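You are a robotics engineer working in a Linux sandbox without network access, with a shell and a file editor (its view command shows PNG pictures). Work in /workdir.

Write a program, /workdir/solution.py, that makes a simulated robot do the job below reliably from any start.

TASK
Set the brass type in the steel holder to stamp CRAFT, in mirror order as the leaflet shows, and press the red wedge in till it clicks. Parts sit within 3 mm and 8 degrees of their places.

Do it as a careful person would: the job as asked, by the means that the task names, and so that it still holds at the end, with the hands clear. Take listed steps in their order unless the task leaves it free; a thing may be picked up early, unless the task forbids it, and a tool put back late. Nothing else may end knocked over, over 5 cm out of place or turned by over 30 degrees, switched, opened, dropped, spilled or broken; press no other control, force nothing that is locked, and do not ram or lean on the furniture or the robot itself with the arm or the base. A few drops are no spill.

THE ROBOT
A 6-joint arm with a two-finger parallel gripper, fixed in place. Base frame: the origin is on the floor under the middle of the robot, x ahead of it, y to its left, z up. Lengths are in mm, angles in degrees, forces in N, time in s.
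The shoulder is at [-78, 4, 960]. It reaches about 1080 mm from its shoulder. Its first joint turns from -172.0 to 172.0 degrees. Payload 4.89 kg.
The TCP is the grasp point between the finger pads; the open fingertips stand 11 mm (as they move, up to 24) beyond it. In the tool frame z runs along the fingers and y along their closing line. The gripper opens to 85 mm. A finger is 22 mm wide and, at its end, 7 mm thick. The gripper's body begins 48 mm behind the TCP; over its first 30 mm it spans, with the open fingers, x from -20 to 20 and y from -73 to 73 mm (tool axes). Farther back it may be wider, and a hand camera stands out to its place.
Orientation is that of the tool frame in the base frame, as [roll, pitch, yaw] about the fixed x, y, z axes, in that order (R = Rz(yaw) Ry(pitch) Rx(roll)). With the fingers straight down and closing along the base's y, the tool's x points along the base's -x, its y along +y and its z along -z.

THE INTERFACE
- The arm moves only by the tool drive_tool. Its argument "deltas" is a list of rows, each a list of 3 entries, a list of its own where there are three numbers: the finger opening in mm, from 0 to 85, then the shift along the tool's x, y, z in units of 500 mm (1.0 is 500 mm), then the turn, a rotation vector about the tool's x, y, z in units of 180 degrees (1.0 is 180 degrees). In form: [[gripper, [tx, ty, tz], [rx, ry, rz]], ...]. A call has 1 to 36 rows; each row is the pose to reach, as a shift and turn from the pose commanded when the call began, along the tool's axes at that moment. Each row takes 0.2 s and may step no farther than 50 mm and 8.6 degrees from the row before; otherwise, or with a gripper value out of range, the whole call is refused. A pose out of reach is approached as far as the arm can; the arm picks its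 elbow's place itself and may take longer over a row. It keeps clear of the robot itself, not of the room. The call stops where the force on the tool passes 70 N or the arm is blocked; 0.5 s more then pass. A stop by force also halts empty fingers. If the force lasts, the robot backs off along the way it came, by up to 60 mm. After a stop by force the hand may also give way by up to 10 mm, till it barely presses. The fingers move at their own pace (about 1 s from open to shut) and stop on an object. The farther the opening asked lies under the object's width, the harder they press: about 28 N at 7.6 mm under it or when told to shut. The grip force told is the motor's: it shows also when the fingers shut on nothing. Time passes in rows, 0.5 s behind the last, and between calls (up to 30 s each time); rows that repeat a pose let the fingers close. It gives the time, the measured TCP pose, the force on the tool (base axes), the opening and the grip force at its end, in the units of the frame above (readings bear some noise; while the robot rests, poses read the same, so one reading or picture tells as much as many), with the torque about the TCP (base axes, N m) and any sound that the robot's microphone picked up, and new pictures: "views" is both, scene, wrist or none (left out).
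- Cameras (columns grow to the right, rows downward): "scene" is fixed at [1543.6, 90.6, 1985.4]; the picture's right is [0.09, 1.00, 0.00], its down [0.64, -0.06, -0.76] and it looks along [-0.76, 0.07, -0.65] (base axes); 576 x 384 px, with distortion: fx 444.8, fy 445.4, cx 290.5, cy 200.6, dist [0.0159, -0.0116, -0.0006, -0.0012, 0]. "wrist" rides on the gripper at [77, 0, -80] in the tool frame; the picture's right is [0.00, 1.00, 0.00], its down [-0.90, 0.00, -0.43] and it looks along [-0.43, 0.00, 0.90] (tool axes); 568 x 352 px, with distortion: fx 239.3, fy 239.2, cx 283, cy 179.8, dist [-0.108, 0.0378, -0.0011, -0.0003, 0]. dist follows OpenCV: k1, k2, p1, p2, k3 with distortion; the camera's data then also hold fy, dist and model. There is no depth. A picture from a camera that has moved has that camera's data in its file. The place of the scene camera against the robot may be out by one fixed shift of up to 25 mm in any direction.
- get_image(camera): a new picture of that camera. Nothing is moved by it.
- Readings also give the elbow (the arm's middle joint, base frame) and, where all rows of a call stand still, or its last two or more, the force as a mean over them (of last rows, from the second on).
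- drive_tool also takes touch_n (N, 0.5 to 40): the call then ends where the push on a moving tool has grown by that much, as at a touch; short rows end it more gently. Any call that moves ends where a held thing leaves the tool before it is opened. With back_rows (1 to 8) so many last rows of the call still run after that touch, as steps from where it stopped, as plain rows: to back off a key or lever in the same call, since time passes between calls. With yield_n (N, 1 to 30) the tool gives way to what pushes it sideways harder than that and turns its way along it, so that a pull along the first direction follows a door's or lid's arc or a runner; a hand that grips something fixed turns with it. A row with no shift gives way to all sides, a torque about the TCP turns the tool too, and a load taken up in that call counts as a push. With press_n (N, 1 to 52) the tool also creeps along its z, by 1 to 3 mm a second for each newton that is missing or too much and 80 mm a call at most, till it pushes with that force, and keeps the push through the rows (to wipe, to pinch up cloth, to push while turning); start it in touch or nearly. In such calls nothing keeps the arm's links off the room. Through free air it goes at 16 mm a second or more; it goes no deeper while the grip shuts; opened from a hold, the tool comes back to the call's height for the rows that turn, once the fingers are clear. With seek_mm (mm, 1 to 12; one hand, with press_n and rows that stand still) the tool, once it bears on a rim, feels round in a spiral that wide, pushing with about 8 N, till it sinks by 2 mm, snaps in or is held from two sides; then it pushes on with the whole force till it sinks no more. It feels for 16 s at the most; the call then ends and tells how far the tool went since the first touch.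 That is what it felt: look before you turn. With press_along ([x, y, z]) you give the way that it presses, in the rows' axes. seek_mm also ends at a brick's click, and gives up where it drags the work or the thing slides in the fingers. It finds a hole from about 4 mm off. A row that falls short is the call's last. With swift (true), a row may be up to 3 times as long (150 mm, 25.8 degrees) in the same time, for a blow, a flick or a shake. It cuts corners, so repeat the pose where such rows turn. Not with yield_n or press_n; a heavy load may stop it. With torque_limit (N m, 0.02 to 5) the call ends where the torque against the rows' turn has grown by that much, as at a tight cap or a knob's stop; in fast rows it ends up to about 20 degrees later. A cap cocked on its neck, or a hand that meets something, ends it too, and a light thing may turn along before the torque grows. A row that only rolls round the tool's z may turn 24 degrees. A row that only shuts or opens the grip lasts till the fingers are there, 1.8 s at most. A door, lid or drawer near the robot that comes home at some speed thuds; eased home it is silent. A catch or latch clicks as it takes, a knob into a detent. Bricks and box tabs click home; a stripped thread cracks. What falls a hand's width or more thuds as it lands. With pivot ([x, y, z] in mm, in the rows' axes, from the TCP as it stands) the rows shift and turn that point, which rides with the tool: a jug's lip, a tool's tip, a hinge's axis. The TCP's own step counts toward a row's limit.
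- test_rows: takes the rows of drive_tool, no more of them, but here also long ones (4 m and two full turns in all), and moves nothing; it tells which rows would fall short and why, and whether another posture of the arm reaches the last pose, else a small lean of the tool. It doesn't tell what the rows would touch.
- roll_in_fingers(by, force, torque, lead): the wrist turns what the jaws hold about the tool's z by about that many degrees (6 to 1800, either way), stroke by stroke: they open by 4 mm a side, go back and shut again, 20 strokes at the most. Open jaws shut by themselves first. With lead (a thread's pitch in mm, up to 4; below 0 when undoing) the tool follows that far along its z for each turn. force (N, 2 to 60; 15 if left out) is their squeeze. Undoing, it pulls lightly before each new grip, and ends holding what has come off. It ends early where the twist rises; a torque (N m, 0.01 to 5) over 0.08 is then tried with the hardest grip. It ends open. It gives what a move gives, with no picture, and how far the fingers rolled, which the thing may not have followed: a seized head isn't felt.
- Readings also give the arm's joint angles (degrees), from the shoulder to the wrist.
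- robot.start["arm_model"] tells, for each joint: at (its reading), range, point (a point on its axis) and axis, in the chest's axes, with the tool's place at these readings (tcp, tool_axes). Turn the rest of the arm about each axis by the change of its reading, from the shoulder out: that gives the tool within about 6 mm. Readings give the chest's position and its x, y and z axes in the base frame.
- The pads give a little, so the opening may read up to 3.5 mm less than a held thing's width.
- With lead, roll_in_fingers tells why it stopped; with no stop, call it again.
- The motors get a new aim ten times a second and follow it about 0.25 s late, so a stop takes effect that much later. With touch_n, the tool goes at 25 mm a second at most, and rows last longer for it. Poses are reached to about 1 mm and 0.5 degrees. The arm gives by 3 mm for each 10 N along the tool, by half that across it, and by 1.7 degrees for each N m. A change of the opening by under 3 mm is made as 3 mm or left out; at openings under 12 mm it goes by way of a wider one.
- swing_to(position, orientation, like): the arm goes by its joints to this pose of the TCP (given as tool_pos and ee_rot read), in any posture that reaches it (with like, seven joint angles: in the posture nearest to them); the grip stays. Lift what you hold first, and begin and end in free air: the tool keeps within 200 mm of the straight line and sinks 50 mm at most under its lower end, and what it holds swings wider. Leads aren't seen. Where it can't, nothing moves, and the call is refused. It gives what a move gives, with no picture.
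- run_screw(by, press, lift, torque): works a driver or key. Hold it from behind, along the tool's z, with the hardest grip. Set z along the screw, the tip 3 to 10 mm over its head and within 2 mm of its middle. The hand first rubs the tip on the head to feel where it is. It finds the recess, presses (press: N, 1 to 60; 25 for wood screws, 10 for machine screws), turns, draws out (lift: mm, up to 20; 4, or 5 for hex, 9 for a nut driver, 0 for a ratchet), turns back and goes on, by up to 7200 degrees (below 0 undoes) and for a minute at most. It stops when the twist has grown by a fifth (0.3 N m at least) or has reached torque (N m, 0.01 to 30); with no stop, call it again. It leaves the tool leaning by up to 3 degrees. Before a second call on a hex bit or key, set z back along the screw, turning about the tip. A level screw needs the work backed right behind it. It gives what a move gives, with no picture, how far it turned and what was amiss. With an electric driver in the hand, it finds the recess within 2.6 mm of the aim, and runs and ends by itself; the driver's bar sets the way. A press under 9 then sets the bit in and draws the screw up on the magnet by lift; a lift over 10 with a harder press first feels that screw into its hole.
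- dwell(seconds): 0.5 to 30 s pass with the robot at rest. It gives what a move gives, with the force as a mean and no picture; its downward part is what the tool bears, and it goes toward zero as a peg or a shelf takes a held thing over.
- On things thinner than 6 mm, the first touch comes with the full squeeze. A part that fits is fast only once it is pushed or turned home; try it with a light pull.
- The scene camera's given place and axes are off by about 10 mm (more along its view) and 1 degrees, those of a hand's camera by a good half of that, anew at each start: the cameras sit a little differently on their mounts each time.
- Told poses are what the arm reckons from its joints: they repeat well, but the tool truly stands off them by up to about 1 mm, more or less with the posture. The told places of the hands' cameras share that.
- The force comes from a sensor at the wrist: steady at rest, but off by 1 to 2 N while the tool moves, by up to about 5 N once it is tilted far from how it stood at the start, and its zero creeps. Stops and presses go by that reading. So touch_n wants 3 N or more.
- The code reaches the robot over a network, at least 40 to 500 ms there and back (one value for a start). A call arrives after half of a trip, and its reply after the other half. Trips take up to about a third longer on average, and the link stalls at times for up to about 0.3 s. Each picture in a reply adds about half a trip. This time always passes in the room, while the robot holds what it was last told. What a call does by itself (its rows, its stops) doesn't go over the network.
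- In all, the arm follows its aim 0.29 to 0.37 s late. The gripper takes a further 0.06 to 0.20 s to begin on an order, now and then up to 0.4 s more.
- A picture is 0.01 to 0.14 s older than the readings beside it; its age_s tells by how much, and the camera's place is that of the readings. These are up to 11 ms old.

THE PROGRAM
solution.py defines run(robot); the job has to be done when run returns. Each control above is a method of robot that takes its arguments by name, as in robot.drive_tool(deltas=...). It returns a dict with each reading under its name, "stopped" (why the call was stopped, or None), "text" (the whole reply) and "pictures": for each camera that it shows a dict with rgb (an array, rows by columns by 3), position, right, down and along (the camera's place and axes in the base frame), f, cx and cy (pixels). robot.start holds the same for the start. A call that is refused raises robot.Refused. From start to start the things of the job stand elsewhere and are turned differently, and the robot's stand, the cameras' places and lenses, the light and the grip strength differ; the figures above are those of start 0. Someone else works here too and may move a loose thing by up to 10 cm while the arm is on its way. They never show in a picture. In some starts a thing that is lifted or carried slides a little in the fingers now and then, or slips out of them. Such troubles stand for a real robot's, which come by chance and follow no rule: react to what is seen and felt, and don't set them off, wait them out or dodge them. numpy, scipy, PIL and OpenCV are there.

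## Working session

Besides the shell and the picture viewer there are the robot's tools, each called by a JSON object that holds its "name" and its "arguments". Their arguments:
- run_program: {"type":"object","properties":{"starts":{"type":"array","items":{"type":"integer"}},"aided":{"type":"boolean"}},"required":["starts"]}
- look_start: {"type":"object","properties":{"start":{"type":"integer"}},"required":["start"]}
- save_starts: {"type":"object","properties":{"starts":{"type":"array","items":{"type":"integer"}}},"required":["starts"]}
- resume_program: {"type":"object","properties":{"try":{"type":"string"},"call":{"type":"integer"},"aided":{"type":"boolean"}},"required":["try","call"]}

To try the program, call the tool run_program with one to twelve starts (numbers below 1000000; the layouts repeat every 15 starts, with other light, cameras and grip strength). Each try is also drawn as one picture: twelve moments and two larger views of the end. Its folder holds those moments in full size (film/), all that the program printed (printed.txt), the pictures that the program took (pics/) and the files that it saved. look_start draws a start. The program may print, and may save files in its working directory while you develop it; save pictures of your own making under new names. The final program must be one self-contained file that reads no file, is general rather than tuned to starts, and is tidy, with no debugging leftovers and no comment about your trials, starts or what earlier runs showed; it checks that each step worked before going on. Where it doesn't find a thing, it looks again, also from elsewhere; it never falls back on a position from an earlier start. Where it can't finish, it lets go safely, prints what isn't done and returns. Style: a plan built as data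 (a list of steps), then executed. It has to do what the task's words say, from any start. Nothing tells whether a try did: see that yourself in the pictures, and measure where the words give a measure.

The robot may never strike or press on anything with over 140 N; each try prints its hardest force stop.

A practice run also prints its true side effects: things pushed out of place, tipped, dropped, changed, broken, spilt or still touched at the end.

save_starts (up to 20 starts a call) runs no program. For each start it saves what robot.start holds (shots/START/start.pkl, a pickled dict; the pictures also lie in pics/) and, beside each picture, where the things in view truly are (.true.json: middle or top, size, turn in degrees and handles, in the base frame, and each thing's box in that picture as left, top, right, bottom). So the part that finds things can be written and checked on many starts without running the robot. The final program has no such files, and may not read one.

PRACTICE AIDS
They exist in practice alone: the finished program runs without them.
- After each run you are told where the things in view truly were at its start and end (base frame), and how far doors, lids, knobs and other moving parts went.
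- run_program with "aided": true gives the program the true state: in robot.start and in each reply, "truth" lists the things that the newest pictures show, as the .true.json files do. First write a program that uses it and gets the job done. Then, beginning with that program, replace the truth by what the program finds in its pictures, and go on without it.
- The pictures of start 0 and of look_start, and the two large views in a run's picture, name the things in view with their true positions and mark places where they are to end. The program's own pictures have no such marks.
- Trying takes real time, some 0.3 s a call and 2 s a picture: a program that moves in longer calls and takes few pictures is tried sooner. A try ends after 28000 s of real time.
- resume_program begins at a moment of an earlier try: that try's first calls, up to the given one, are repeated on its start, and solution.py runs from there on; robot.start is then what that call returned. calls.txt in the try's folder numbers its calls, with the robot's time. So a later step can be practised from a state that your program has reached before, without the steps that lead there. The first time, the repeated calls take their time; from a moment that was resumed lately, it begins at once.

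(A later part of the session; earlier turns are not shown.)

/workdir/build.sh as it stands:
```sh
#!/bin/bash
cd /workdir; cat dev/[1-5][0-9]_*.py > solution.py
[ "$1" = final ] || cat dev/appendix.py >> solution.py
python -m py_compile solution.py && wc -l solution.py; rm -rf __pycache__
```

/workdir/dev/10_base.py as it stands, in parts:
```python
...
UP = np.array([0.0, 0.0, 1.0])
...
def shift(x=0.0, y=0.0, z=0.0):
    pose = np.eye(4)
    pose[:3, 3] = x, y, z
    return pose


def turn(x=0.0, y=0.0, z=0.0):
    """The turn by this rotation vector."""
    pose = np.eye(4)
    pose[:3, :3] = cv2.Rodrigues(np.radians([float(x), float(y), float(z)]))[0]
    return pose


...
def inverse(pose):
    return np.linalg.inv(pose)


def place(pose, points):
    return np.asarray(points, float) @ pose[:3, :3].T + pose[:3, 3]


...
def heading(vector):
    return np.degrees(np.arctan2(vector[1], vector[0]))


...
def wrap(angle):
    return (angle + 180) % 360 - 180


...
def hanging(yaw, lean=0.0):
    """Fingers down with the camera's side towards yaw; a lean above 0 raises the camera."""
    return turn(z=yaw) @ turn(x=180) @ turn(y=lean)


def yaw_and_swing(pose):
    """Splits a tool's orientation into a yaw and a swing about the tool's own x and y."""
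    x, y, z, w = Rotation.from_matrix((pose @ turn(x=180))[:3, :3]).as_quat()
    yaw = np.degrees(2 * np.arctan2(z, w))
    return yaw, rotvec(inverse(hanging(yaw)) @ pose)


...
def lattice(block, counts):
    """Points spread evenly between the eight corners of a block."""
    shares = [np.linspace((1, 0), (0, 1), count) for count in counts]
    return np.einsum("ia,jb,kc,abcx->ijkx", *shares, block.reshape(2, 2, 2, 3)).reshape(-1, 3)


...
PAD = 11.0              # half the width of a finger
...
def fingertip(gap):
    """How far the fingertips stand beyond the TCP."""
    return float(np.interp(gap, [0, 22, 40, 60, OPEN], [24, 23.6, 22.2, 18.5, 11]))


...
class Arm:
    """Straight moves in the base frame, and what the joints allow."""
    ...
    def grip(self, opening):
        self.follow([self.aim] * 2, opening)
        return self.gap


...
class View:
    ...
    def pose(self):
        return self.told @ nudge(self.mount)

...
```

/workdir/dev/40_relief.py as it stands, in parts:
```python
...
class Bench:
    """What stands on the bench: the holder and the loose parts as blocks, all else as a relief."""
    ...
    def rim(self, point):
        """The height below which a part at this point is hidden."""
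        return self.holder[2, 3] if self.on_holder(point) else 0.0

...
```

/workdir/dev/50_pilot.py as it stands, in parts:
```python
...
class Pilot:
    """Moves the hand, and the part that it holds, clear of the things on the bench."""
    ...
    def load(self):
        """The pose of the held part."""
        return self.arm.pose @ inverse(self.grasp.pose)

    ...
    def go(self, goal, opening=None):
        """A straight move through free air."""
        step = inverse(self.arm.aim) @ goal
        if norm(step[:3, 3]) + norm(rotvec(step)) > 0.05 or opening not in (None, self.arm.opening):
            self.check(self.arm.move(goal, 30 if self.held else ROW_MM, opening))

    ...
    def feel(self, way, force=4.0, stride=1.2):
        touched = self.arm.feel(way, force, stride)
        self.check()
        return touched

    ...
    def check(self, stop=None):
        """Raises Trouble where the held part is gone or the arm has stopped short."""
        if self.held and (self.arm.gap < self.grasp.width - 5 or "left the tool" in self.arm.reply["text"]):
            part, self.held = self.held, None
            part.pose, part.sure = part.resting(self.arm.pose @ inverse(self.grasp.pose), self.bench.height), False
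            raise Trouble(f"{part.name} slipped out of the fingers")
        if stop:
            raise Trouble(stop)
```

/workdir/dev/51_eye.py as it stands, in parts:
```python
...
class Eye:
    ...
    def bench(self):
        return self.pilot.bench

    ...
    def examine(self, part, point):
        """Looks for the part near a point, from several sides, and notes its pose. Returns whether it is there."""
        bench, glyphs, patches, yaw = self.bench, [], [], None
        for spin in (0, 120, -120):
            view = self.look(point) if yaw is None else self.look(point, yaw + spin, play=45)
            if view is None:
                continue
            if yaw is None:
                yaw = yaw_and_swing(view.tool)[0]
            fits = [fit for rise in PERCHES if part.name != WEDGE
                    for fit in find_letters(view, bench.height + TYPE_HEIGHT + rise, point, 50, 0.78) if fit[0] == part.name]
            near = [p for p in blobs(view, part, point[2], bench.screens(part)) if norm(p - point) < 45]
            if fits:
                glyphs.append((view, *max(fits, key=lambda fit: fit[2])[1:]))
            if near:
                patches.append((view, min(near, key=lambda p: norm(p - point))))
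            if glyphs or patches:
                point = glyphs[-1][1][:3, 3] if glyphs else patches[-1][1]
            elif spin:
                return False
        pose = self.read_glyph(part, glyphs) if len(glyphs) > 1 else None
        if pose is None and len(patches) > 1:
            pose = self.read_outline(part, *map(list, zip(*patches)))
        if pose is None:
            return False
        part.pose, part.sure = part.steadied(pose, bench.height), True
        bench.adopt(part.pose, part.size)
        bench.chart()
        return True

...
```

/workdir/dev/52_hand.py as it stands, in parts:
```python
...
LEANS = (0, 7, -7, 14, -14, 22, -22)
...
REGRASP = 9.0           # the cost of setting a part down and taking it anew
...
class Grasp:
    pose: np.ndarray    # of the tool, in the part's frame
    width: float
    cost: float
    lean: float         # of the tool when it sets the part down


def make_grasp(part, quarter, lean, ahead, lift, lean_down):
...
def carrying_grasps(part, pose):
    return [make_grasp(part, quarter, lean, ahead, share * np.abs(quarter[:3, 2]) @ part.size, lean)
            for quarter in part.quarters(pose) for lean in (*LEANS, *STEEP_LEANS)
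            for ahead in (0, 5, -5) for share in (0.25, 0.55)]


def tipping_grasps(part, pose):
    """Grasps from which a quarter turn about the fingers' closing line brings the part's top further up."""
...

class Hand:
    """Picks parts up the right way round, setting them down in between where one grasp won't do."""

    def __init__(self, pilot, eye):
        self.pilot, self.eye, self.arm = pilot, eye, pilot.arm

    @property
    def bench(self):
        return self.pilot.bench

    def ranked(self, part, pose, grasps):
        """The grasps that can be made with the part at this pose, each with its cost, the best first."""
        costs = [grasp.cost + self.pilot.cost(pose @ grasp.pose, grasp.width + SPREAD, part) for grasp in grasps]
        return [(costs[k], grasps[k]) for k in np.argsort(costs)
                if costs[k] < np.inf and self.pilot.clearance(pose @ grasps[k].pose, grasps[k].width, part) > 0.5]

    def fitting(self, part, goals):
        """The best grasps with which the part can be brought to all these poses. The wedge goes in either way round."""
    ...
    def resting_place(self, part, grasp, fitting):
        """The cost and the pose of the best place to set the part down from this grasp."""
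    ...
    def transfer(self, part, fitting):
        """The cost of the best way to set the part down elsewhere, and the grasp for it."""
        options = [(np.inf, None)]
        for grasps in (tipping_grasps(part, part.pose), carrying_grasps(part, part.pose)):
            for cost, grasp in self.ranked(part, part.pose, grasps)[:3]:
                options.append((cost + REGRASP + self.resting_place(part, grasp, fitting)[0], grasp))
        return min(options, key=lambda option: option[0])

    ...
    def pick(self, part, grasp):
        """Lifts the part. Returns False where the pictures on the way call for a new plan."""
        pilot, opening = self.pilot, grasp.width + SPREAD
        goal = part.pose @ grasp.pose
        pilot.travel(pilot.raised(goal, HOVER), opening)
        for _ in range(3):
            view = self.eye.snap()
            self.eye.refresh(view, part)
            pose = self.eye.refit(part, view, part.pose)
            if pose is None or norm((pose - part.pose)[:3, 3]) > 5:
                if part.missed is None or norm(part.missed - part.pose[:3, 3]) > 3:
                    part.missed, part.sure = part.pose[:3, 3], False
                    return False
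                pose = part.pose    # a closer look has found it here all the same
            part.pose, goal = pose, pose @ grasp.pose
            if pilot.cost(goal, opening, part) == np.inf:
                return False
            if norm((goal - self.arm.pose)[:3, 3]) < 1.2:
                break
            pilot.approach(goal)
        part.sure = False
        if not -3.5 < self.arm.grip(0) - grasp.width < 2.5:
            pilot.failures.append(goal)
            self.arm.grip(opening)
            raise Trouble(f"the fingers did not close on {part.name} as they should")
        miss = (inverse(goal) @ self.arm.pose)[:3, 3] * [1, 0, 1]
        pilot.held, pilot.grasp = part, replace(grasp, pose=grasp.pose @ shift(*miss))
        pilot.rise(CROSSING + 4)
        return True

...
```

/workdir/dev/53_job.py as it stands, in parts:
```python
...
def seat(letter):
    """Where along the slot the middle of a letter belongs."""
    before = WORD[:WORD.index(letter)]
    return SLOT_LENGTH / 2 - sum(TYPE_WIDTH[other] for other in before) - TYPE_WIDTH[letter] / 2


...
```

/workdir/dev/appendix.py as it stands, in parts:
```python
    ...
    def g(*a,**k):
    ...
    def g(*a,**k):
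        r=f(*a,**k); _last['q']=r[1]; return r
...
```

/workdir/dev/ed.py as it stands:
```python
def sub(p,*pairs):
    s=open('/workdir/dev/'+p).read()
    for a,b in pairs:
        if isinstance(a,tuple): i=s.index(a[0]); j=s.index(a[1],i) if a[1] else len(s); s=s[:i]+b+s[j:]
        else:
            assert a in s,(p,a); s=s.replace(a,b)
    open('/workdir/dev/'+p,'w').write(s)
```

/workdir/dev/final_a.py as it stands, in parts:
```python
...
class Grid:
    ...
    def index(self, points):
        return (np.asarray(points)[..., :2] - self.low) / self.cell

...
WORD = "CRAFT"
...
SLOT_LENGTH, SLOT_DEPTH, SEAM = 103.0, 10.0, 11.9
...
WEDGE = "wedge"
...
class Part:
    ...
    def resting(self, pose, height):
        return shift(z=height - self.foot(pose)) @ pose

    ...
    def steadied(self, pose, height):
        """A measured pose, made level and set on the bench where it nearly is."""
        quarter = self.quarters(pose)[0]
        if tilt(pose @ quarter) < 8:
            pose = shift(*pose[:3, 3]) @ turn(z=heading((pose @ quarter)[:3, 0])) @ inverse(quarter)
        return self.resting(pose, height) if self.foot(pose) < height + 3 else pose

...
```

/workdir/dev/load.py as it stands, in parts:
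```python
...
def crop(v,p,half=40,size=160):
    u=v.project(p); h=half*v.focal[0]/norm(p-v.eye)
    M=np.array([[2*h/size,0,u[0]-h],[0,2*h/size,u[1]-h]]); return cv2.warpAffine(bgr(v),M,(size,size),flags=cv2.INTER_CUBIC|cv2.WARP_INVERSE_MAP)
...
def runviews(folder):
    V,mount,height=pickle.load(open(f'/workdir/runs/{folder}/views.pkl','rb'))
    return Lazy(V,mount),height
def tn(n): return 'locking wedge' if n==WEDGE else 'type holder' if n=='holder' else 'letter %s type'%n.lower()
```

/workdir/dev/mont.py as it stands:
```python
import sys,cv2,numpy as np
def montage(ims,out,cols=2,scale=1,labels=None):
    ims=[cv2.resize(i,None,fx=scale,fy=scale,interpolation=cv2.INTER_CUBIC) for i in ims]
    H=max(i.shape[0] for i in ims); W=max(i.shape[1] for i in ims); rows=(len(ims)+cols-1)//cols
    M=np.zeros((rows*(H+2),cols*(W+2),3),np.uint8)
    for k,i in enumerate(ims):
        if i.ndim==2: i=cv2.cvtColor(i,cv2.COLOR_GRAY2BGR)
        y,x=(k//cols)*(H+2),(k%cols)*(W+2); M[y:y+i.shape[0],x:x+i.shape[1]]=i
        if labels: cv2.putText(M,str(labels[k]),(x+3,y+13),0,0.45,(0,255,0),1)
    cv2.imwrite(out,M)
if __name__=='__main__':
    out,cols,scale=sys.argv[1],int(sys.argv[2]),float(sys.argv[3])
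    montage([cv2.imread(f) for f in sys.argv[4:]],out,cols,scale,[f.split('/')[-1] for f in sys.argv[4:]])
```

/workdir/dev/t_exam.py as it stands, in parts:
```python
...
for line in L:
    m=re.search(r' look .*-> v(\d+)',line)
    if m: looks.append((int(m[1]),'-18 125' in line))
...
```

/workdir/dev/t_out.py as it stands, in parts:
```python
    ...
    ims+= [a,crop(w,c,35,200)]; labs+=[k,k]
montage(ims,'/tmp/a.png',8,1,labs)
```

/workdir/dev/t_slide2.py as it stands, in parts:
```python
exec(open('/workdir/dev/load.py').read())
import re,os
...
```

{"name": "run_program", "arguments": {"starts": [129,136,139,141,146,153], "aided": true}}

```text
start 129: the program ran to its end; ended at 654 s after 374 calls; force stops 0; side effects: none; picture: runs/027_start129/film.png
truly, at the start (base frame, mm): type holder middle [875.0, -337.0, 752.0], turned -91.0 degrees; letter c type middle [851.0, -233.0, 752.0], turned -92.0 degrees; letter r type middle [703.0, -81.0, 752.0], turned -72.0 degrees; letter a type middle [791.0, -411.0, 752.0], turned -177.0 degrees; letter f type middle [684.0, -269.0, 752.0], turned 28.0 degrees; letter t type middle [787.0, -272.0, 752.0], turned 39.0 degrees; locking wedge middle [703.0, -187.0, 748.0], turned -2.0 degrees
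truly, at the end (base frame, mm): type holder middle [875.0, -338.0, 752.0], turned -91.0 degrees; letter c type middle [874.0, -381.0, 766.0], turned -91.0 degrees; letter r type middle [874.0, -362.0, 766.0], turned -91.0 degrees; letter a type middle [875.0, -343.0, 766.0], turned -91.0 degrees; letter f type middle [875.0, -326.0, 766.0], turned -91.0 degrees; letter t type middle [876.0, -311.0, 766.0], turned -91.0 degrees; locking wedge middle [876.0, -294.0, 769.0], turned 89.0 degrees; letter j type middle [915.0, -118.0, 762.0], turned -90.0 degrees; leaflet middle [1103.0, -247.0, 873.0], turned -92.0 degrees; type board middle [840.0, -95.0, 747.0], turned -90.0 degrees; letter g type middle [865.0, -72.0, 762.0], turned 90.0 degrees; letter e type middle [815.0, -72.0, 762.0], turned -90.0 degrees; cracked strap middle [1064.0, -594.0, 746.0], turned -82.0 degrees; scrap tray middle [1060.0, -700.0, 752.0], turned -90.0 degrees
Could not set T: injected drop.
CRAFT is set and the wedge has clicked.

start 136: the program ran to its end; ended at 1075 s after 449 calls; force stops 0; side effects: none; picture: runs/027_start136/film.png
truly, at the start (base frame, mm): type holder middle [268.0, 764.0, 752.0], turned 5.0 degrees; letter c type middle [152.0, 883.0, 752.0], turned 84.0 degrees; letter r type middle [218.0, 903.0, 752.0], turned -148.0 degrees; letter a type middle [197.0, 618.0, 752.0], turned 144.0 degrees; letter f type middle [69.0, 568.0, 752.0], turned -31.0 degrees; letter t type middle [242.0, 667.0, 752.0], turned 176.0 degrees; locking wedge middle [366.0, 656.0, 748.0], turned -142.0 degrees
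truly, at the end (base frame, mm): type holder middle [268.0, 764.0, 752.0], turned 5.0 degrees; letter r type middle [218.0, 903.0, 752.0], turned -148.0 degrees; letter a type middle [197.0, 618.0, 752.0], turned 144.0 degrees; letter f type middle [69.0, 568.0, 752.0], turned -31.0 degrees; letter t type middle [242.0, 667.0, 752.0], turned 176.0 degrees; locking wedge middle [283.0, 764.0, 762.0], turned -70.0 degrees; type board middle [95.0, 740.0, 747.0], turned 0.0 degrees; letter g type middle [72.0, 765.0, 762.0], turned -180.0 degrees; letter e type middle [72.0, 715.0, 762.0], turned 0.0 degrees; leaflet middle [239.0, 1049.0, 873.0], turned 0.0 degrees; cracked strap middle [594.0, 964.0, 746.0], turned 8.0 degrees
d not feel which end of the slot takes the wedge: the fingers can't get at wedge.
Could not feel which end of the slot takes the wedge: the fingers can't get at wedge.
Could not feel which end of the slot takes the wedge: the fingers can't get at wedge.
Could not feel which end of the slot takes the wedge: the fingers can't get at wedge.
Could not feel which end of the slot takes the wedge: the fingers can't get at wedge.
Could not feel which end of the slot takes the wedge: the fingers can't get at wedge.
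Could not feel which end of the slot takes the wedge: the fingers can't get at wedge.
Could not feel which end of the slot takes the wedge: the fingers can't get at wedge.
Could not feel which end of the slot takes the wedge: the fingers can't get at wedge.
Could not feel which end of the slot takes the wedge: the fingers can't get at wedge.
Could not feel which end of the slot takes the wedge: the fingers can't get at wedge.
Could not feel which end of the slot takes the wedge: the fingers can't get at wedge.
Could not feel which end of the slot takes the wedge: the fingers can't get at wedge.
Could not feel which end of the slot takes the wedge: the fingers can't get at wedge.
Could not feel which end of the slot takes the wedge: the fingers can't get at wedge.
Could not feel which end of the slot takes the wedge: the fingers can't get at wedge.
Could not feel which end of the slot takes the wedge: the fingers can't get at wedge.
Could not feel which end of the slot takes the wedge: the fingers can't get at wedge.
Could not feel which end of the slot takes the wedge: the fingers can't get at wedge.
Could not feel which end of the slot takes the wedge: the fingers can't get at wedge.
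Could not feel which end of the slot takes the wedge: the fingers can't get at wedge.
Could not feel which end of the slot takes the wedge: the fingers can't get at wedge.
Could not feel which end of the slot takes the wedge: the fingers can't get at wedge.
Could not feel which end of the slot takes the wedge: the fingers can't get at wedge.
Could not feel which end of the slot takes the wedge: the fingers can't get at wedge.
Could not feel which end of the slot takes the wedge: the fingers can't get at wedge.
Could not feel which end of the slot takes the wedge: the fingers can't get at wedge.
Not done: feel which end of the slot takes the wedge; stand the wedge aside; set C; set R; set A; set F; set T; put the wedge in; press the wedge till it clicks; look the work over.

start 139: the program ran to its end; ended at 1153 s after 594 calls; force stops 0; side effects: none; picture: runs/027_start139/film.png
truly, at the start (base frame, mm): type holder middle [367.0, 844.0, 752.0], turned 102.0 degrees; letter c type middle [468.0, 811.0, 752.0], turned -126.0 degrees; letter r type middle [188.0, 635.0, 752.0], turned -126.0 degrees; letter a type middle [332.0, 741.0, 752.0], turned 28.0 degrees; letter f type middle [371.0, 636.0, 752.0], turned -153.0 degrees; letter t type middle [275.0, 804.0, 752.0], turned 97.0 degrees; locking wedge middle [400.0, 706.0, 748.0], turned -90.0 degrees
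truly, at the end (base frame, mm): type holder middle [367.0, 844.0, 752.0], turned 102.0 degrees; letter c type middle [358.0, 886.0, 766.0], turned 101.0 degrees; letter r type middle [364.0, 857.0, 763.0], turned -75.0 degrees; letter a type middle [332.0, 741.0, 752.0], turned 28.0 degrees; letter f type middle [371.0, 636.0, 752.0], turned -153.0 degrees; letter t type middle [275.0, 804.0, 752.0], turned 97.0 degrees; locking wedge middle [308.0, 671.0, 755.0], turned -30.0 degrees; letter j type middle [218.0, 865.0, 762.0], turned 0.0 degrees; type board middle [195.0, 790.0, 747.0], turned 0.0 degrees; letter g type middle [172.0, 815.0, 762.0], turned -180.0 degrees; letter e type middle [172.0, 765.0, 762.0], turned 0.0 degrees; leaflet middle [390.0, 1053.0, 873.0], turned -5.0 degrees; cracked strap middle [694.0, 1014.0, 746.0], turned 8.0 degrees
Could not stand the wedge aside: wedge slipped out of the fingers.
Could not set R: R slipped out of the fingers.
Could not set R: R has shifted in the fingers.
Could not free the hand: R slipped out of the fingers.
Could not set R: the fingers can't get at R.
Could not set R: the fingers can't get at R.
Could not set R: the fingers can't get at R.
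Could not set R: the fingers can't get at R.
Could not set R: the fingers can't get at R.
Could not set R: the fingers can't get at R.
Could not set R: the fingers can't get at R.
Could not set R: the fingers can't get at R.
Could not set R: the fingers can't get at R.
Could not set R: the fingers can't get at R.
Could not set R: the fingers can't get at R.
Could not set R: the fingers can't get at R.
Could not set R: the fingers can't get at R.
Could not set R: the fingers can't get at R.
Could not set R: the fingers can't get at R.
Could not set R: the fingers can't get at R.
Could not set R: the fingers can't get at R.
Could not set R: the fingers can't get at R.
Could not set R: the fingers can't get at R.
Could not set R: the fingers can't get at R.
Could not set R: the fingers can't get at R.
Could not set R: the fingers can't get at R.
Could not set R: the fingers can't get at R.
Could not set R: the fingers can't get at R.
Could not set R: the fingers can't get at R.
Could not set R: the fingers can't get at R.
Could not set R: the fingers can't get at R.
Not done: set R; set A; set F; set T; put the wedge in; press the wedge till it clicks; look the work over.

start 141: the program ran to its end; ended at 758 s after 396 calls; force stops 0; side effects: none; picture: runs/027_start141/film.png
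truly, at the start (base frame, mm): type holder middle [385.0, 774.0, 752.0], turned -169.0 degrees; letter c type middle [269.0, 710.0, 752.0], turned -73.0 degrees; letter r type middle [357.0, 666.0, 752.0], turned -132.0 degrees; letter a type middle [139.0, 868.0, 752.0], turned -10.0 degrees; letter f type middle [405.0, 691.0, 752.0], turned 94.0 degrees; letter t type middle [304.0, 615.0, 752.0], turned -165.0 degrees; locking wedge middle [541.0, 694.0, 748.0], turned 63.0 degrees
truly, at the end (base frame, mm): type holder middle [384.0, 774.0, 752.0], turned -169.0 degrees; letter c type middle [342.0, 766.0, 766.0], turned -169.0 degrees; letter r type middle [360.0, 769.0, 766.0], turned -169.0 degrees; letter a type middle [379.0, 773.0, 766.0], turned -169.0 degrees; letter f type middle [396.0, 776.0, 766.0], turned -169.0 degrees; letter t type middle [410.0, 779.0, 766.0], turned -169.0 degrees; locking wedge middle [427.0, 782.0, 769.0], turned -169.0 degrees; letter j type middle [218.0, 815.0, 762.0], turned 0.0 degrees; leaflet middle [385.0, 1003.0, 873.0], turned -5.0 degrees; type board middle [195.0, 740.0, 747.0], turned 0.0 degrees; letter g type middle [172.0, 765.0, 762.0], turned -180.0 degrees; letter e type middle [172.0, 715.0, 762.0], turned 0.0 degrees; cracked strap middle [694.0, 964.0, 746.0], turned 8.0 degrees; scrap tray middle [800.0, 960.0, 752.0], turned 0.0 degrees
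Could not set F: injected drop.
CRAFT is set and the wedge has clicked.

start 146: the program ran to its end; ended at 1327 s after 599 calls; force stops 0; side effects: none; picture: runs/027_start146/film.png
truly, at the start (base frame, mm): type holder middle [419.0, 825.0, 752.0], turned -11.0 degrees; letter c type middle [432.0, 897.0, 752.0], turned 120.0 degrees; letter r type middle [422.0, 635.0, 752.0], turned -176.0 degrees; letter a type middle [218.0, 912.0, 752.0], turned 71.0 degrees; letter f type middle [367.0, 737.0, 752.0], turned -129.0 degrees; letter t type middle [355.0, 667.0, 752.0], turned -93.0 degrees; locking wedge middle [460.0, 715.0, 748.0], turned -139.0 degrees; letter e type middle [205.0, 770.0, 762.0], turned -4.0 degrees; type board middle [230.0, 793.0, 747.0], turned -4.0 degrees; letter g type middle [208.0, 820.0, 762.0], turned 176.0 degrees; letter j type middle [257.0, 867.0, 762.0], turned -4.0 degrees
truly, at the end (base frame, mm): type holder middle [419.0, 825.0, 752.0], turned -11.0 degrees; letter c type middle [461.0, 817.0, 766.0], turned -11.0 degrees; letter r type middle [443.0, 821.0, 766.0], turned -11.0 degrees; letter a type middle [424.0, 824.0, 766.0], turned -11.0 degrees; letter f type middle [407.0, 828.0, 766.0], turned -11.0 degrees; letter t type middle [389.0, 830.0, 769.0], turned -13.0 degrees; locking wedge middle [436.0, 711.0, 755.0], turned -30.0 degrees; letter j type middle [257.0, 867.0, 762.0], turned -4.0 degrees; type board middle [230.0, 793.0, 747.0], turned -4.0 degrees; letter g type middle [208.0, 820.0, 762.0], turned 176.0 degrees; letter e type middle [205.0, 770.0, 762.0], turned -4.0 degrees; leaflet middle [444.0, 1066.0, 873.0], turned -5.0 degrees; cracked strap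 middle [744.0, 1014.0, 746.0], turned 8.0 degrees
Could not set F: F slipped out of the fingers.
Could not set T: T slipped out of the fingers.
Could not set T: the fingers can't get at T.
Could not set T: the fingers can't get at T.
Could not set T: the fingers can't get at T.
Could not set T: the fingers can't get at T.
Could not set T: the fingers can't get at T.
Could not set T: the fingers can't get at T.
Could not set T: the fingers can't get at T.
Could not set T: the fingers can't get at T.
Could not set T: the fingers can't get at T.
Could not set T: the fingers can't get at T.
Could not set T: the fingers can't get at T.
Could not set T: the fingers can't get at T.
Could not set T: the fingers can't get at T.
Could not set T: the fingers can't get at T.
Could not set T: the fingers can't get at T.
Could not set T: the fingers can't get at T.
Could not set T: the fingers can't get at T.
Could not set T: the fingers can't get at T.
Could not set T: the fingers can't get at T.
Could not set T: the fingers can't get at T.
Could not set T: the fingers can't get at T.
Could not set T: the fingers can't get at T.
Could not set T: the fingers can't get at T.
Could not set T: the fingers can't get at T.
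Could not set T: the fingers can't get at T.
Could not set T: the fingers can't get at T.
Could not set T: the fingers can't get at T.
Could not set T: the fingers can't get at T.
Not done: set T; put the wedge in; press the wedge till it clicks; look the work over.

start 153: the program ran to its end; ended at 882 s after 544 calls; force stops 0; side effects: none; picture: runs/027_start153/film.png
truly, at the start (base frame, mm): type holder middle [348.0, 737.0, 752.0], turned 128.0 degrees; letter c type middle [186.0, 566.0, 752.0], turned -47.0 degrees; letter r type middle [233.0, 597.0, 752.0], turned 7.0 degrees; letter a type middle [482.0, 758.0, 752.0], turned 64.0 degrees; letter f type middle [414.0, 609.0, 752.0], turned 60.0 degrees; letter t type middle [499.0, 673.0, 752.0], turned 131.0 degrees; locking wedge middle [312.0, 610.0, 748.0], turned 54.0 degrees; letter e type middle [172.0, 715.0, 762.0], turned 0.0 degrees; letter g type middle [172.0, 765.0, 762.0], turned -180.0 degrees; type board middle [195.0, 740.0, 747.0], turned 0.0 degrees; letter j type middle [218.0, 815.0, 762.0], turned 0.0 degrees
truly, at the end (base frame, mm): type holder middle [348.0, 737.0, 752.0], turned 128.0 degrees; letter c type middle [321.0, 771.0, 766.0], turned 128.0 degrees; letter r type middle [332.0, 756.0, 766.0], turned 128.0 degrees; letter a type middle [344.0, 741.0, 766.0], turned 128.0 degrees; letter f type middle [354.0, 727.0, 766.0], turned 128.0 degrees; letter t type middle [363.0, 716.0, 766.0], turned 128.0 degrees; locking wedge middle [374.0, 703.0, 769.0], turned -52.0 degrees; type board middle [195.0, 740.0, 747.0], turned 0.0 degrees; letter j type middle [218.0, 815.0, 762.0], turned 0.0 degrees; letter e type middle [172.0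, 715.0, 762.0], turned 0.0 degrees; letter g type middle [172.0, 765.0, 762.0], turned -180.0 degrees; leaflet middle [401.0, 980.0, 873.0], turned -1.0 degrees; cracked strap middle [694.0, 964.0, 746.0], turned 8.0 degrees
Could not set A: injected drop.
CRAFT is set and the wedge has clicked.
```

```bash
cd /workdir && for s in 136 139 146; do n=$(grep -n "can't get at" runs/027_start$s/dev.log | head -1 | cut -d: -f1); echo == $s; head -$((n)) runs/027_start$s/dev.log | grep "RAISED\|examine\|INJECT\|transfer" | tail -5 | cut -c1-210; done; head -3 runs/027_start136/printed.txt; python - <<'E'
exec(open('/workdir/dev/load.py').read())
rows=[]
for s,n in ((136,WEDGE),(139,'R'),(146,'T')):
    V,h=runviews(f'027_start{s}')
    import re
    L=open(f'/workdir/runs/027_start{s}/dev.log').read(); L=L[:L.index("can't get at")]
    ks=[int(k) for k in re.findall(r'look .*-> v(\d+)',L)][-7:]
    rows.append(np.hstack([crop(V[k],np.array(V[k].truth[tn(n)]['centre']),40,190) for k in ks])); print(s,ks,V[ks[-1]].truth[tn(n)])
cv2.imwrite('/tmp/a.png',np.vstack(rows))
E
```

```text
== 136
 544.8   lower 36.30 RAISED Trouble('wedge slipped out of the fingers')
 544.8 find_catch  RAISED Trouble('wedge slipped out of the fingers')
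 600.6       examine wedge [303.4 767.5 754.4] -> True [[281.8 765.5 761.9] yaw -175.3 tilt 90.0]TRUE [283.0, 764.0, 762.0] yaw -70.0 tilt 90
 600.6     transfer -> (inf, None) 
 600.6   fetch RAISED Trouble("the fingers can't get at wedge")
== 139
 622.5 recover  RAISED Trouble('R slipped out of the fingers')
 638.6     examine R [377.6 789.4 751.8] -> False [[377.6 789.4 751.8] yaw 123.4 tilt 0.2]TRUE [364.0, 857.0, 763.0] yaw -75.0 tilt 90
 690.1     examine R [361.3 862.6 750.2] -> True [[364.5 856.  762.3] yaw 101.5 tilt 90.0]TRUE [364.0, 857.0, 763.0] yaw -75.0 tilt 90
 693.5     transfer -> (inf, None) 
 693.5   fetch RAISED Trouble("the fingers can't get at R")
== 146
 699.2   lower -32.70 RAISED Trouble('T slipped out of the fingers')
 699.2 set_letter T RAISED Trouble('T slipped out of the fingers')
 751.6     examine T [387.9 830.7 751.3] -> True [[389.  829.8 766.8] yaw -16.6 tilt 55.1]TRUE [389.0, 830.0, 769.0] yaw -13.0 tilt 52
 762.0     transfer -> (inf, None) 
 762.0   fetch RAISED Trouble("the fingers can't get at T")
Could not feel which end of the slot takes the wedge: wedge slipped out of the fingers.
Could not feel which end of the slot takes the wedge: wedge slipped out of the fingers.
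Could not feel which end of the slot takes the wedge: the fingers can't get at wedge.
136 [90, 91, 92, 93, 94, 95, 96] {'name': 'locking wedge', 'centre': [283.0, 764.0, 762.0], 'size': [16.0, 21.0, 30.0], 'yaw': -70.0, 'tilt': 90, 'foot_top_z': [754.0, 770.0]}
139 [102, 103, 104, 105, 106, 107, 108] {'name': 'letter r type', 'centre': [364.0, 857.0, 763.0], 'size': [19.0, 22.0, 23.0], 'yaw': -75.0, 'tilt': 90, 'foot_top_z': [754.0, 773.0]}
146 [86, 87, 88, 89, 90, 91, 92] {'name': 'letter t type', 'centre': [389.0, 830.0, 769.0], 'size': [16.0, 22.0, 23.0], 'yaw': -13.0, 'tilt': 52, 'foot_top_z': [754.0, 785.0]}
```

View /tmp/a.png

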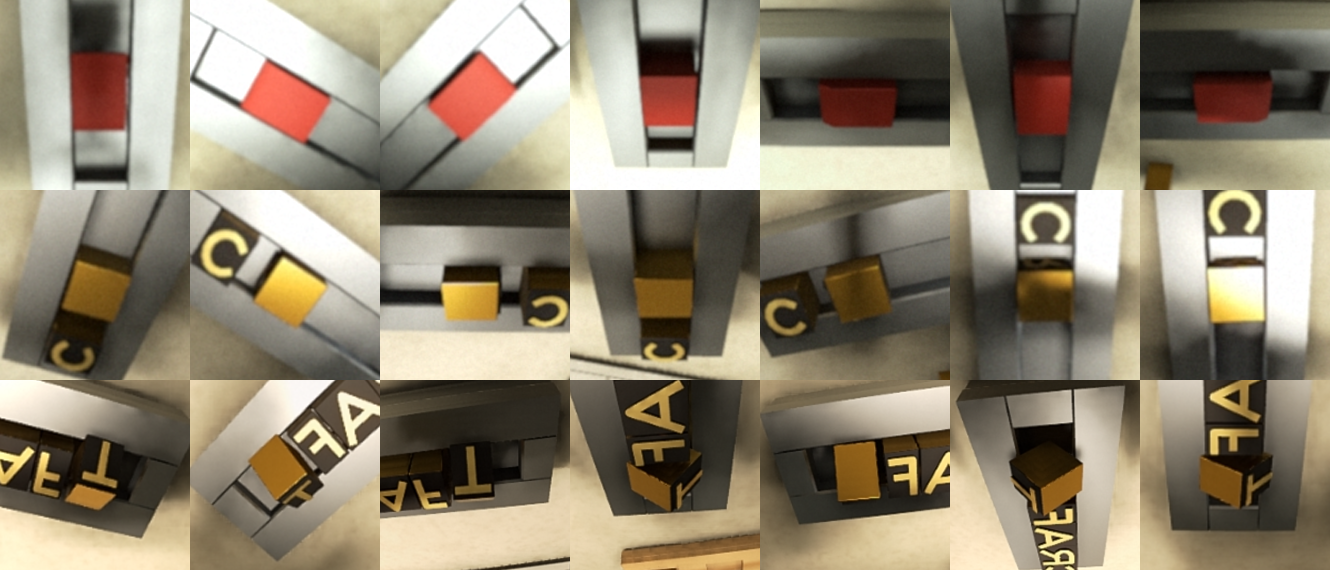

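```bash
cd /workdir && python - <<'E'
exec(open('dev/ed.py').read())
sub('52_hand.py',('''    lean: float         # of the tool when it sets the part down
''','''    lean: float         # of the tool when it sets the part down
    rough: bool = False     # whether it takes no more than what sticks out
'''),('''class Hand:
''','''def plucking_grasps(part, pose):
    """Grasps of what sticks out of a part that lies askew, or low in the slot or between other things."""
    points, grasps = place(pose, lattice(part.box, (12, 12, 12))), []
    level = pose[:3, np.abs(pose[2, :3]).argmin()]
    for yaw, lean, ahead, depth in itertools.product(range(0, 360, 90), LEANS, (0, 5, -5, 10, -10), np.arange(2.3, 23)):
        height = points[:, 2].max() - depth + PAD * abs(np.sin(np.radians(lean)))
        tips = shift(*pose[:2, 3], height) @ turn(z=heading(level) + yaw) @ shift(ahead) @ hanging(0, lean)
        x, y, z = place(inverse(tips), points).T
        between = y[(np.abs(x) < PAD) & (z < 0)]
        if len(between) > 40 and np.ptp(between) > np.ptp(y) - 3:
            cost = 0.1 * abs(lean) + 60 * max(0, 0.4 - len(between) / len(points)) + 0.3 * max(0, np.ptp(y) - 24)
            grasps.append(Grasp(inverse(pose) @ tips @ shift(z=-fingertip(np.ptp(y))), np.ptp(y), cost, lean, True))
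    return grasps


class Hand:
'''),('''        for grasps in (tipping_grasps(part, part.pose), carrying_grasps(part, part.pose)):
            for cost, grasp in self.ranked(part, part.pose, grasps)[:3]:
                options.append((cost + REGRASP + self.resting_place(part, grasp, fitting)[0], grasp))
''','''        for kind, worth in ((tipping_grasps, 0), (carrying_grasps, 0), (plucking_grasps, 45)):
            if min(cost for cost, _ in options) > worth:
                for cost, grasp in self.ranked(part, part.pose, kind(part, part.pose))[:3]:
                    options.append((cost + REGRASP + self.resting_place(part, grasp, fitting)[0], grasp))
'''),('''        if not -3.5 < self.arm.grip(0) - grasp.width < 2.5:
''','''        if grasp.rough and pilot.feel(-2.5 * UP, 3.0, 0.6):
            pilot.go(shift(z=0.7) @ self.arm.aim)
        if not (min(part.size) if grasp.rough else grasp.width) - 3.5 < self.arm.grip(0) < grasp.width + 2.5:
'''))
sub('50_pilot.py',("self.arm.gap < self.grasp.width - 5 or","self.arm.gap < min(self.held.size) - 4 or"))
sub('51_eye.py',("part.pose, part.sure = part.steadied(pose, bench.height), True","part.pose, part.sure = part.steadied(pose, max(bench.height, bench.rim(pose[:3, 3]) - SLOT_DEPTH)), True"))
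E
./build.sh; cat > /tmp/t.py <<'E'
import types
exec(open('dev/load.py').read())
st=pickle.load(open('shots/105/start.pkl','rb'))
arm=Arm(types.SimpleNamespace(start=st)); pilot=Pilot(arm); hand=Hand(pilot,None)
for hp in (shift(551,744,764)@turn(z=-71),shift(268,764,764)@turn(z=5)):
  for name,x,rot in (('wedge',15,turn(y=90)),('wedge',-35,turn(y=90)),('F',-30,turn(y=90)),('F',-18,turn(y=-90)),('T',-31,turn(x=52)),('T',-36,turn(y=90)),('R',15,turn(y=90)),('R',20,turn(y=35)),('A',0,turn(x=180))):
    b=pilot.bench=Bench(np.array([400,700,740.]),740.,np.array([[0,0,740.]]),arm.foot); b.holder=hp; b.firm=[np.array(p,float) for p in ((200,550),(500,550),(200,900),(500,850))]
    for l in WORD[:WORD.index(name) if name in WORD else 0]:
        p=b.parts[l]; p.pose=hp@shift(seat(l),0,1.5); b.seated.append(p)
    part=b.parts[name]; part.pose=part.resting(hp@shift(x)@rot,754.)
    t0=time.time(); fit=hand.fitting(part,[hp@shift(0,0,35)]); c,g=hand.transfer(part,fit)
    if g is None: print(name,x,'NONE'); continue
    T=part.pose@g.pose; tip=place(inverse(hp),place(T,[[11,0,fingertip(g.width)],[-11,0,fingertip(g.width)]]))
    print(name,x,'cost %.1f w %.1f lean %d rough %d'%(c,g.width,g.lean,g.rough),'yaw rel %.0f'%wrap(yaw_and_swing(T)[0]-heading(hp[:3,0])),'tips',tip.round(1).tolist(),'top %.1f'%(place(part.pose,part.box)[:,2].max()-764),'%.1fs'%(time.time()-t0))
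E
python /tmp/t.py
```

```text
1942 solution.py
wedge 15 cost 38.5 w 30.0 lean 0 rough 1 yaw rel -90 tips [[15.0, -11.0, 0.7], [15.0, 11.0, 0.7]] top 6.0 2.1s
wedge -35 cost 40.4 w 30.0 lean 0 rough 1 yaw rel -90 tips [[-35.0, -11.0, 0.7], [-35.0, 11.0, 0.7]] top 6.0 1.9s
F -30 cost 51.2 w 22.0 lean 0 rough 1 yaw rel -0 tips [[-19.0, -0.0, 0.8], [-41.0, 0.0, 0.8]] top 3.1 2.1s
F -18 cost 50.5 w 22.0 lean 0 rough 1 yaw rel -0 tips [[-7.0, 0.0, 0.8], [-29.0, 0.0, 0.8]] top 3.1 2.0s
T -31 cost 40.5 w 16.2 lean -46 rough 0 yaw rel -90 tips [[-31.0, -9.3, 14.4], [-31.0, 12.5, 17.5]] top 21.5 0.9s
T -36 cost 41.8 w 22.0 lean 0 rough 1 yaw rel -0 tips [[-25.0, 0.0, 0.9], [-47.0, 0.0, 0.9]] top 6.2 2.1s
R 15 cost 34.6 w 22.0 lean 0 rough 1 yaw rel -0 tips [[26.0, -0.0, 1.7], [4.0, 0.0, 1.7]] top 9.0 2.0s
R 20 cost 14.5 w 22.0 lean 7 rough 0 yaw rel 0 tips [[27.0, 0.0, 4.6], [7.6, -0.0, 14.9]] top 19.7 0.4s
A 0 cost 44.8 w 22.0 lean 0 rough 0 yaw rel 0 tips [[11.0, 0.0, 1.6], [-11.0, 0.0, 1.6]] top 12.0 3.2s
wedge 15 cost 38.5 w 30.0 lean 0 rough 1 yaw rel -90 tips [[15.0, -11.0, 0.7], [15.0, 11.0, 0.7]] top 6.0 2.1s
wedge -35 cost 38.5 w 30.0 lean 0 rough 1 yaw rel -90 tips [[-35.0, -11.0, 0.7], [-35.0, 11.0, 0.7]] top 6.0 2.2s
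F -30 cost 49.5 w 22.0 lean 0 rough 1 yaw rel -180 tips [[-41.0, 0.0, 0.8], [-19.0, -0.0, 0.8]] top 3.1 2.4s
F -18 cost 49.5 w 22.0 lean 0 rough 1 yaw rel -180 tips [[-29.0, -0.0, 0.8], [-7.0, -0.0, 0.8]] top 3.1 2.4s
T -31 cost 39.6 w 16.2 lean -38 rough 0 yaw rel -90 tips [[-31.0, -10.1, 15.0], [-31.0, 11.9, 15.0]] top 21.5 1.0s
T -36 cost 39.8 w 22.0 lean 0 rough 1 yaw rel -180 tips [[-47.0, 0.0, 0.9], [-25.0, 0.0, 0.9]] top 6.2 2.6s
R 15 cost 34.6 w 22.0 lean 0 rough 1 yaw rel -180 tips [[4.0, -0.0, 1.7], [26.0, -0.0, 1.7]] top 9.0 2.3s
R 20 cost 13.8 w 22.0 lean -7 rough 0 yaw rel -180 tips [[7.6, 0.0, 14.9], [27.0, 0.0, 4.6]] top 19.7 0.3s
A 0 cost 44.5 w 22.0 lean 0 rough 0 yaw rel -180 tips [[-11.0, 0.0, 1.6], [11.0, -0.0, 1.6]] top 12.0 3.2s
```

```bash
cd /workdir && ls && ls dev && wc -l dev/[1-5][0-9]_*.py && cat build.sh && cat dev/inject.py && cat dev/faults.json
```

```text
build.sh
data
dev
pics
runs
shots
solution.py
start0
10_base.py
20_letters.py
30_holder.py
30_parts.py
40_relief.py
50_pilot.py
51_eye.py
52_hand.py
53_job.py
appendix.py
collect.py
ed.py
exp_probe.py
exp_wedge.py
exp_wedge2.py
fake.py
faults.json
final_a.py
inject.py
learn.py
load.py
look_holder.py
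mini.py
mont.py
strokes.py
sum.sh
t_chart.py
t_col.py
t_col2.py
t_exam.py
t_far.py
t_fp.py
t_glare.py
t_hand.py
t_hold.py
t_holder.py
t_inh2.py
t_inhand.py
t_let.py
t_let2.py
t_lower.py
t_lying.py
t_out.py
t_parts.py
t_rel2.py
t_relief.py
t_slide.py
t_slide2.py
t_sv.py
t_sv2.py
t_v.py
t_z.py
v0.py
  325 dev/10_base.py
  195 dev/20_letters.py
   85 dev/30_holder.py
  169 dev/30_parts.py
  141 dev/40_relief.py
  118 dev/50_pilot.py
  295 dev/51_eye.py
  218 dev/52_hand.py
  293 dev/53_job.py
 1839 total
#!/bin/bash
cd /workdir; cat dev/[1-5][0-9]_*.py > solution.py
[ "$1" = final ] || cat dev/appendix.py >> solution.py
python -m py_compile solution.py && wc -l solution.py; rm -rf __pycache__


# ---- practice-only fault injection
import json as _js
_LAY={268:1,419:11,835:12,792:2,348:3,367:4,385:6,876:8,875:9,410:10,270:14,551:0,862:5,896:7}
_FAULTS=[]
_run2=run
def run(robot):
    t=[t for t in robot.start.get('truth',[]) if t['name']=='type holder']
    lay=_LAY.get(int(t[0]['centre'][0]),13) if t else -1
    _FAULTS[:]=_js.load(open('/workdir/dev/faults.json')).get(str(lay),[])
    _run2(robot)
def _take(*key):
    for f in _FAULTS:
        if f[:len(key)]==list(key): _FAULTS.remove(f); _log('INJECT',f); return f
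_lower=Job.lower
def _l(self,x,*a):
    p=self.pilot; part=p.held; tag=part.name if self.bench.seated or part.name!=WEDGE else 'probe'
    f=_take('drop',tag)
    if f:   # dx, dy, height above the slot's floor, tilt
        p.travel(p.raised(self.in_slot(part,x)@p.grasp.pose,45))
        goal=self.bench.holder@shift(x+f[2],f[3],f[4])@turn(y=f[5],z=f[6] if len(f)>6 else 0)@p.grasp.pose
        p.go(p.arm.within_reach(goal,12)); self.arm.grip(45); self.arm.grip(45)
        part.pose,part.sure,p.held=part.resting(p.load,self.bench.height),False,None
        raise Trouble('injected drop')
    f=_take('board',tag)
    if f:
        c=np.array(_T['type board']['centre'])+[f[2],f[3],f[4]]
        pose=shift(*c)@hanging(self.arm.outward(c)[0]+150,f[5])
        p.travel(shift(z=40)@pose); p.go(pose); self.arm.grip(45); self.arm.grip(45)
        part.pose,part.sure,p.held=part.resting(p.load,self.bench.height),False,None
        raise Trouble('injected drop')
    _lower(self,x,*a)
Job.lower=_l
_fetch=Hand.fetch
def _f(self,part,goals):
    p=self.pilot; b=self.bench
    f=_take('holder',part.name) if b.seated else None
    if f:   # push the holder sideways near one end with the shut fingers
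        at=b.holder@shift(f[2],f[3]*45,8)@hanging(0)
        if not p.arm.reaches(at): at=at@turn(z=180)
        p.travel(shift(z=60)@at,0); p.go(at); p.arm.slide(-f[3]*f[4]*b.holder[:3,1],3); p.rise(60)
    f=_take('slide',part.name) if b.seated else None
    if f:   # drag the last letter back
        last=b.seated[-1]; g=setting_grasps(last)[0]; at=last.pose@g.pose
        p.travel(shift(z=50)@at,34); p.go(at); self.arm.grip(0); self.arm.slide(-f[2]*b.holder[:3,0],2); self.arm.grip(34); p.rise(50)
    _fetch(self,part,goals)
Hand.fetch=_f
{"1": [["drop", "T", 25, 0, 60, 0]], "3": [["drop", "A", 28, 2, 58, 0, 90]], "4": [["drop", "wedge", 40, 0, 62, 0]], "9": [["drop", "T", 25, 0, 60, 0]], "6": [["drop", "F", 30, 6, 58, 30]], "11": [["drop", "F", 25, -10, 58, 0, 30], ["drop", "wedge", 30, 0, 62, 40]]}
```

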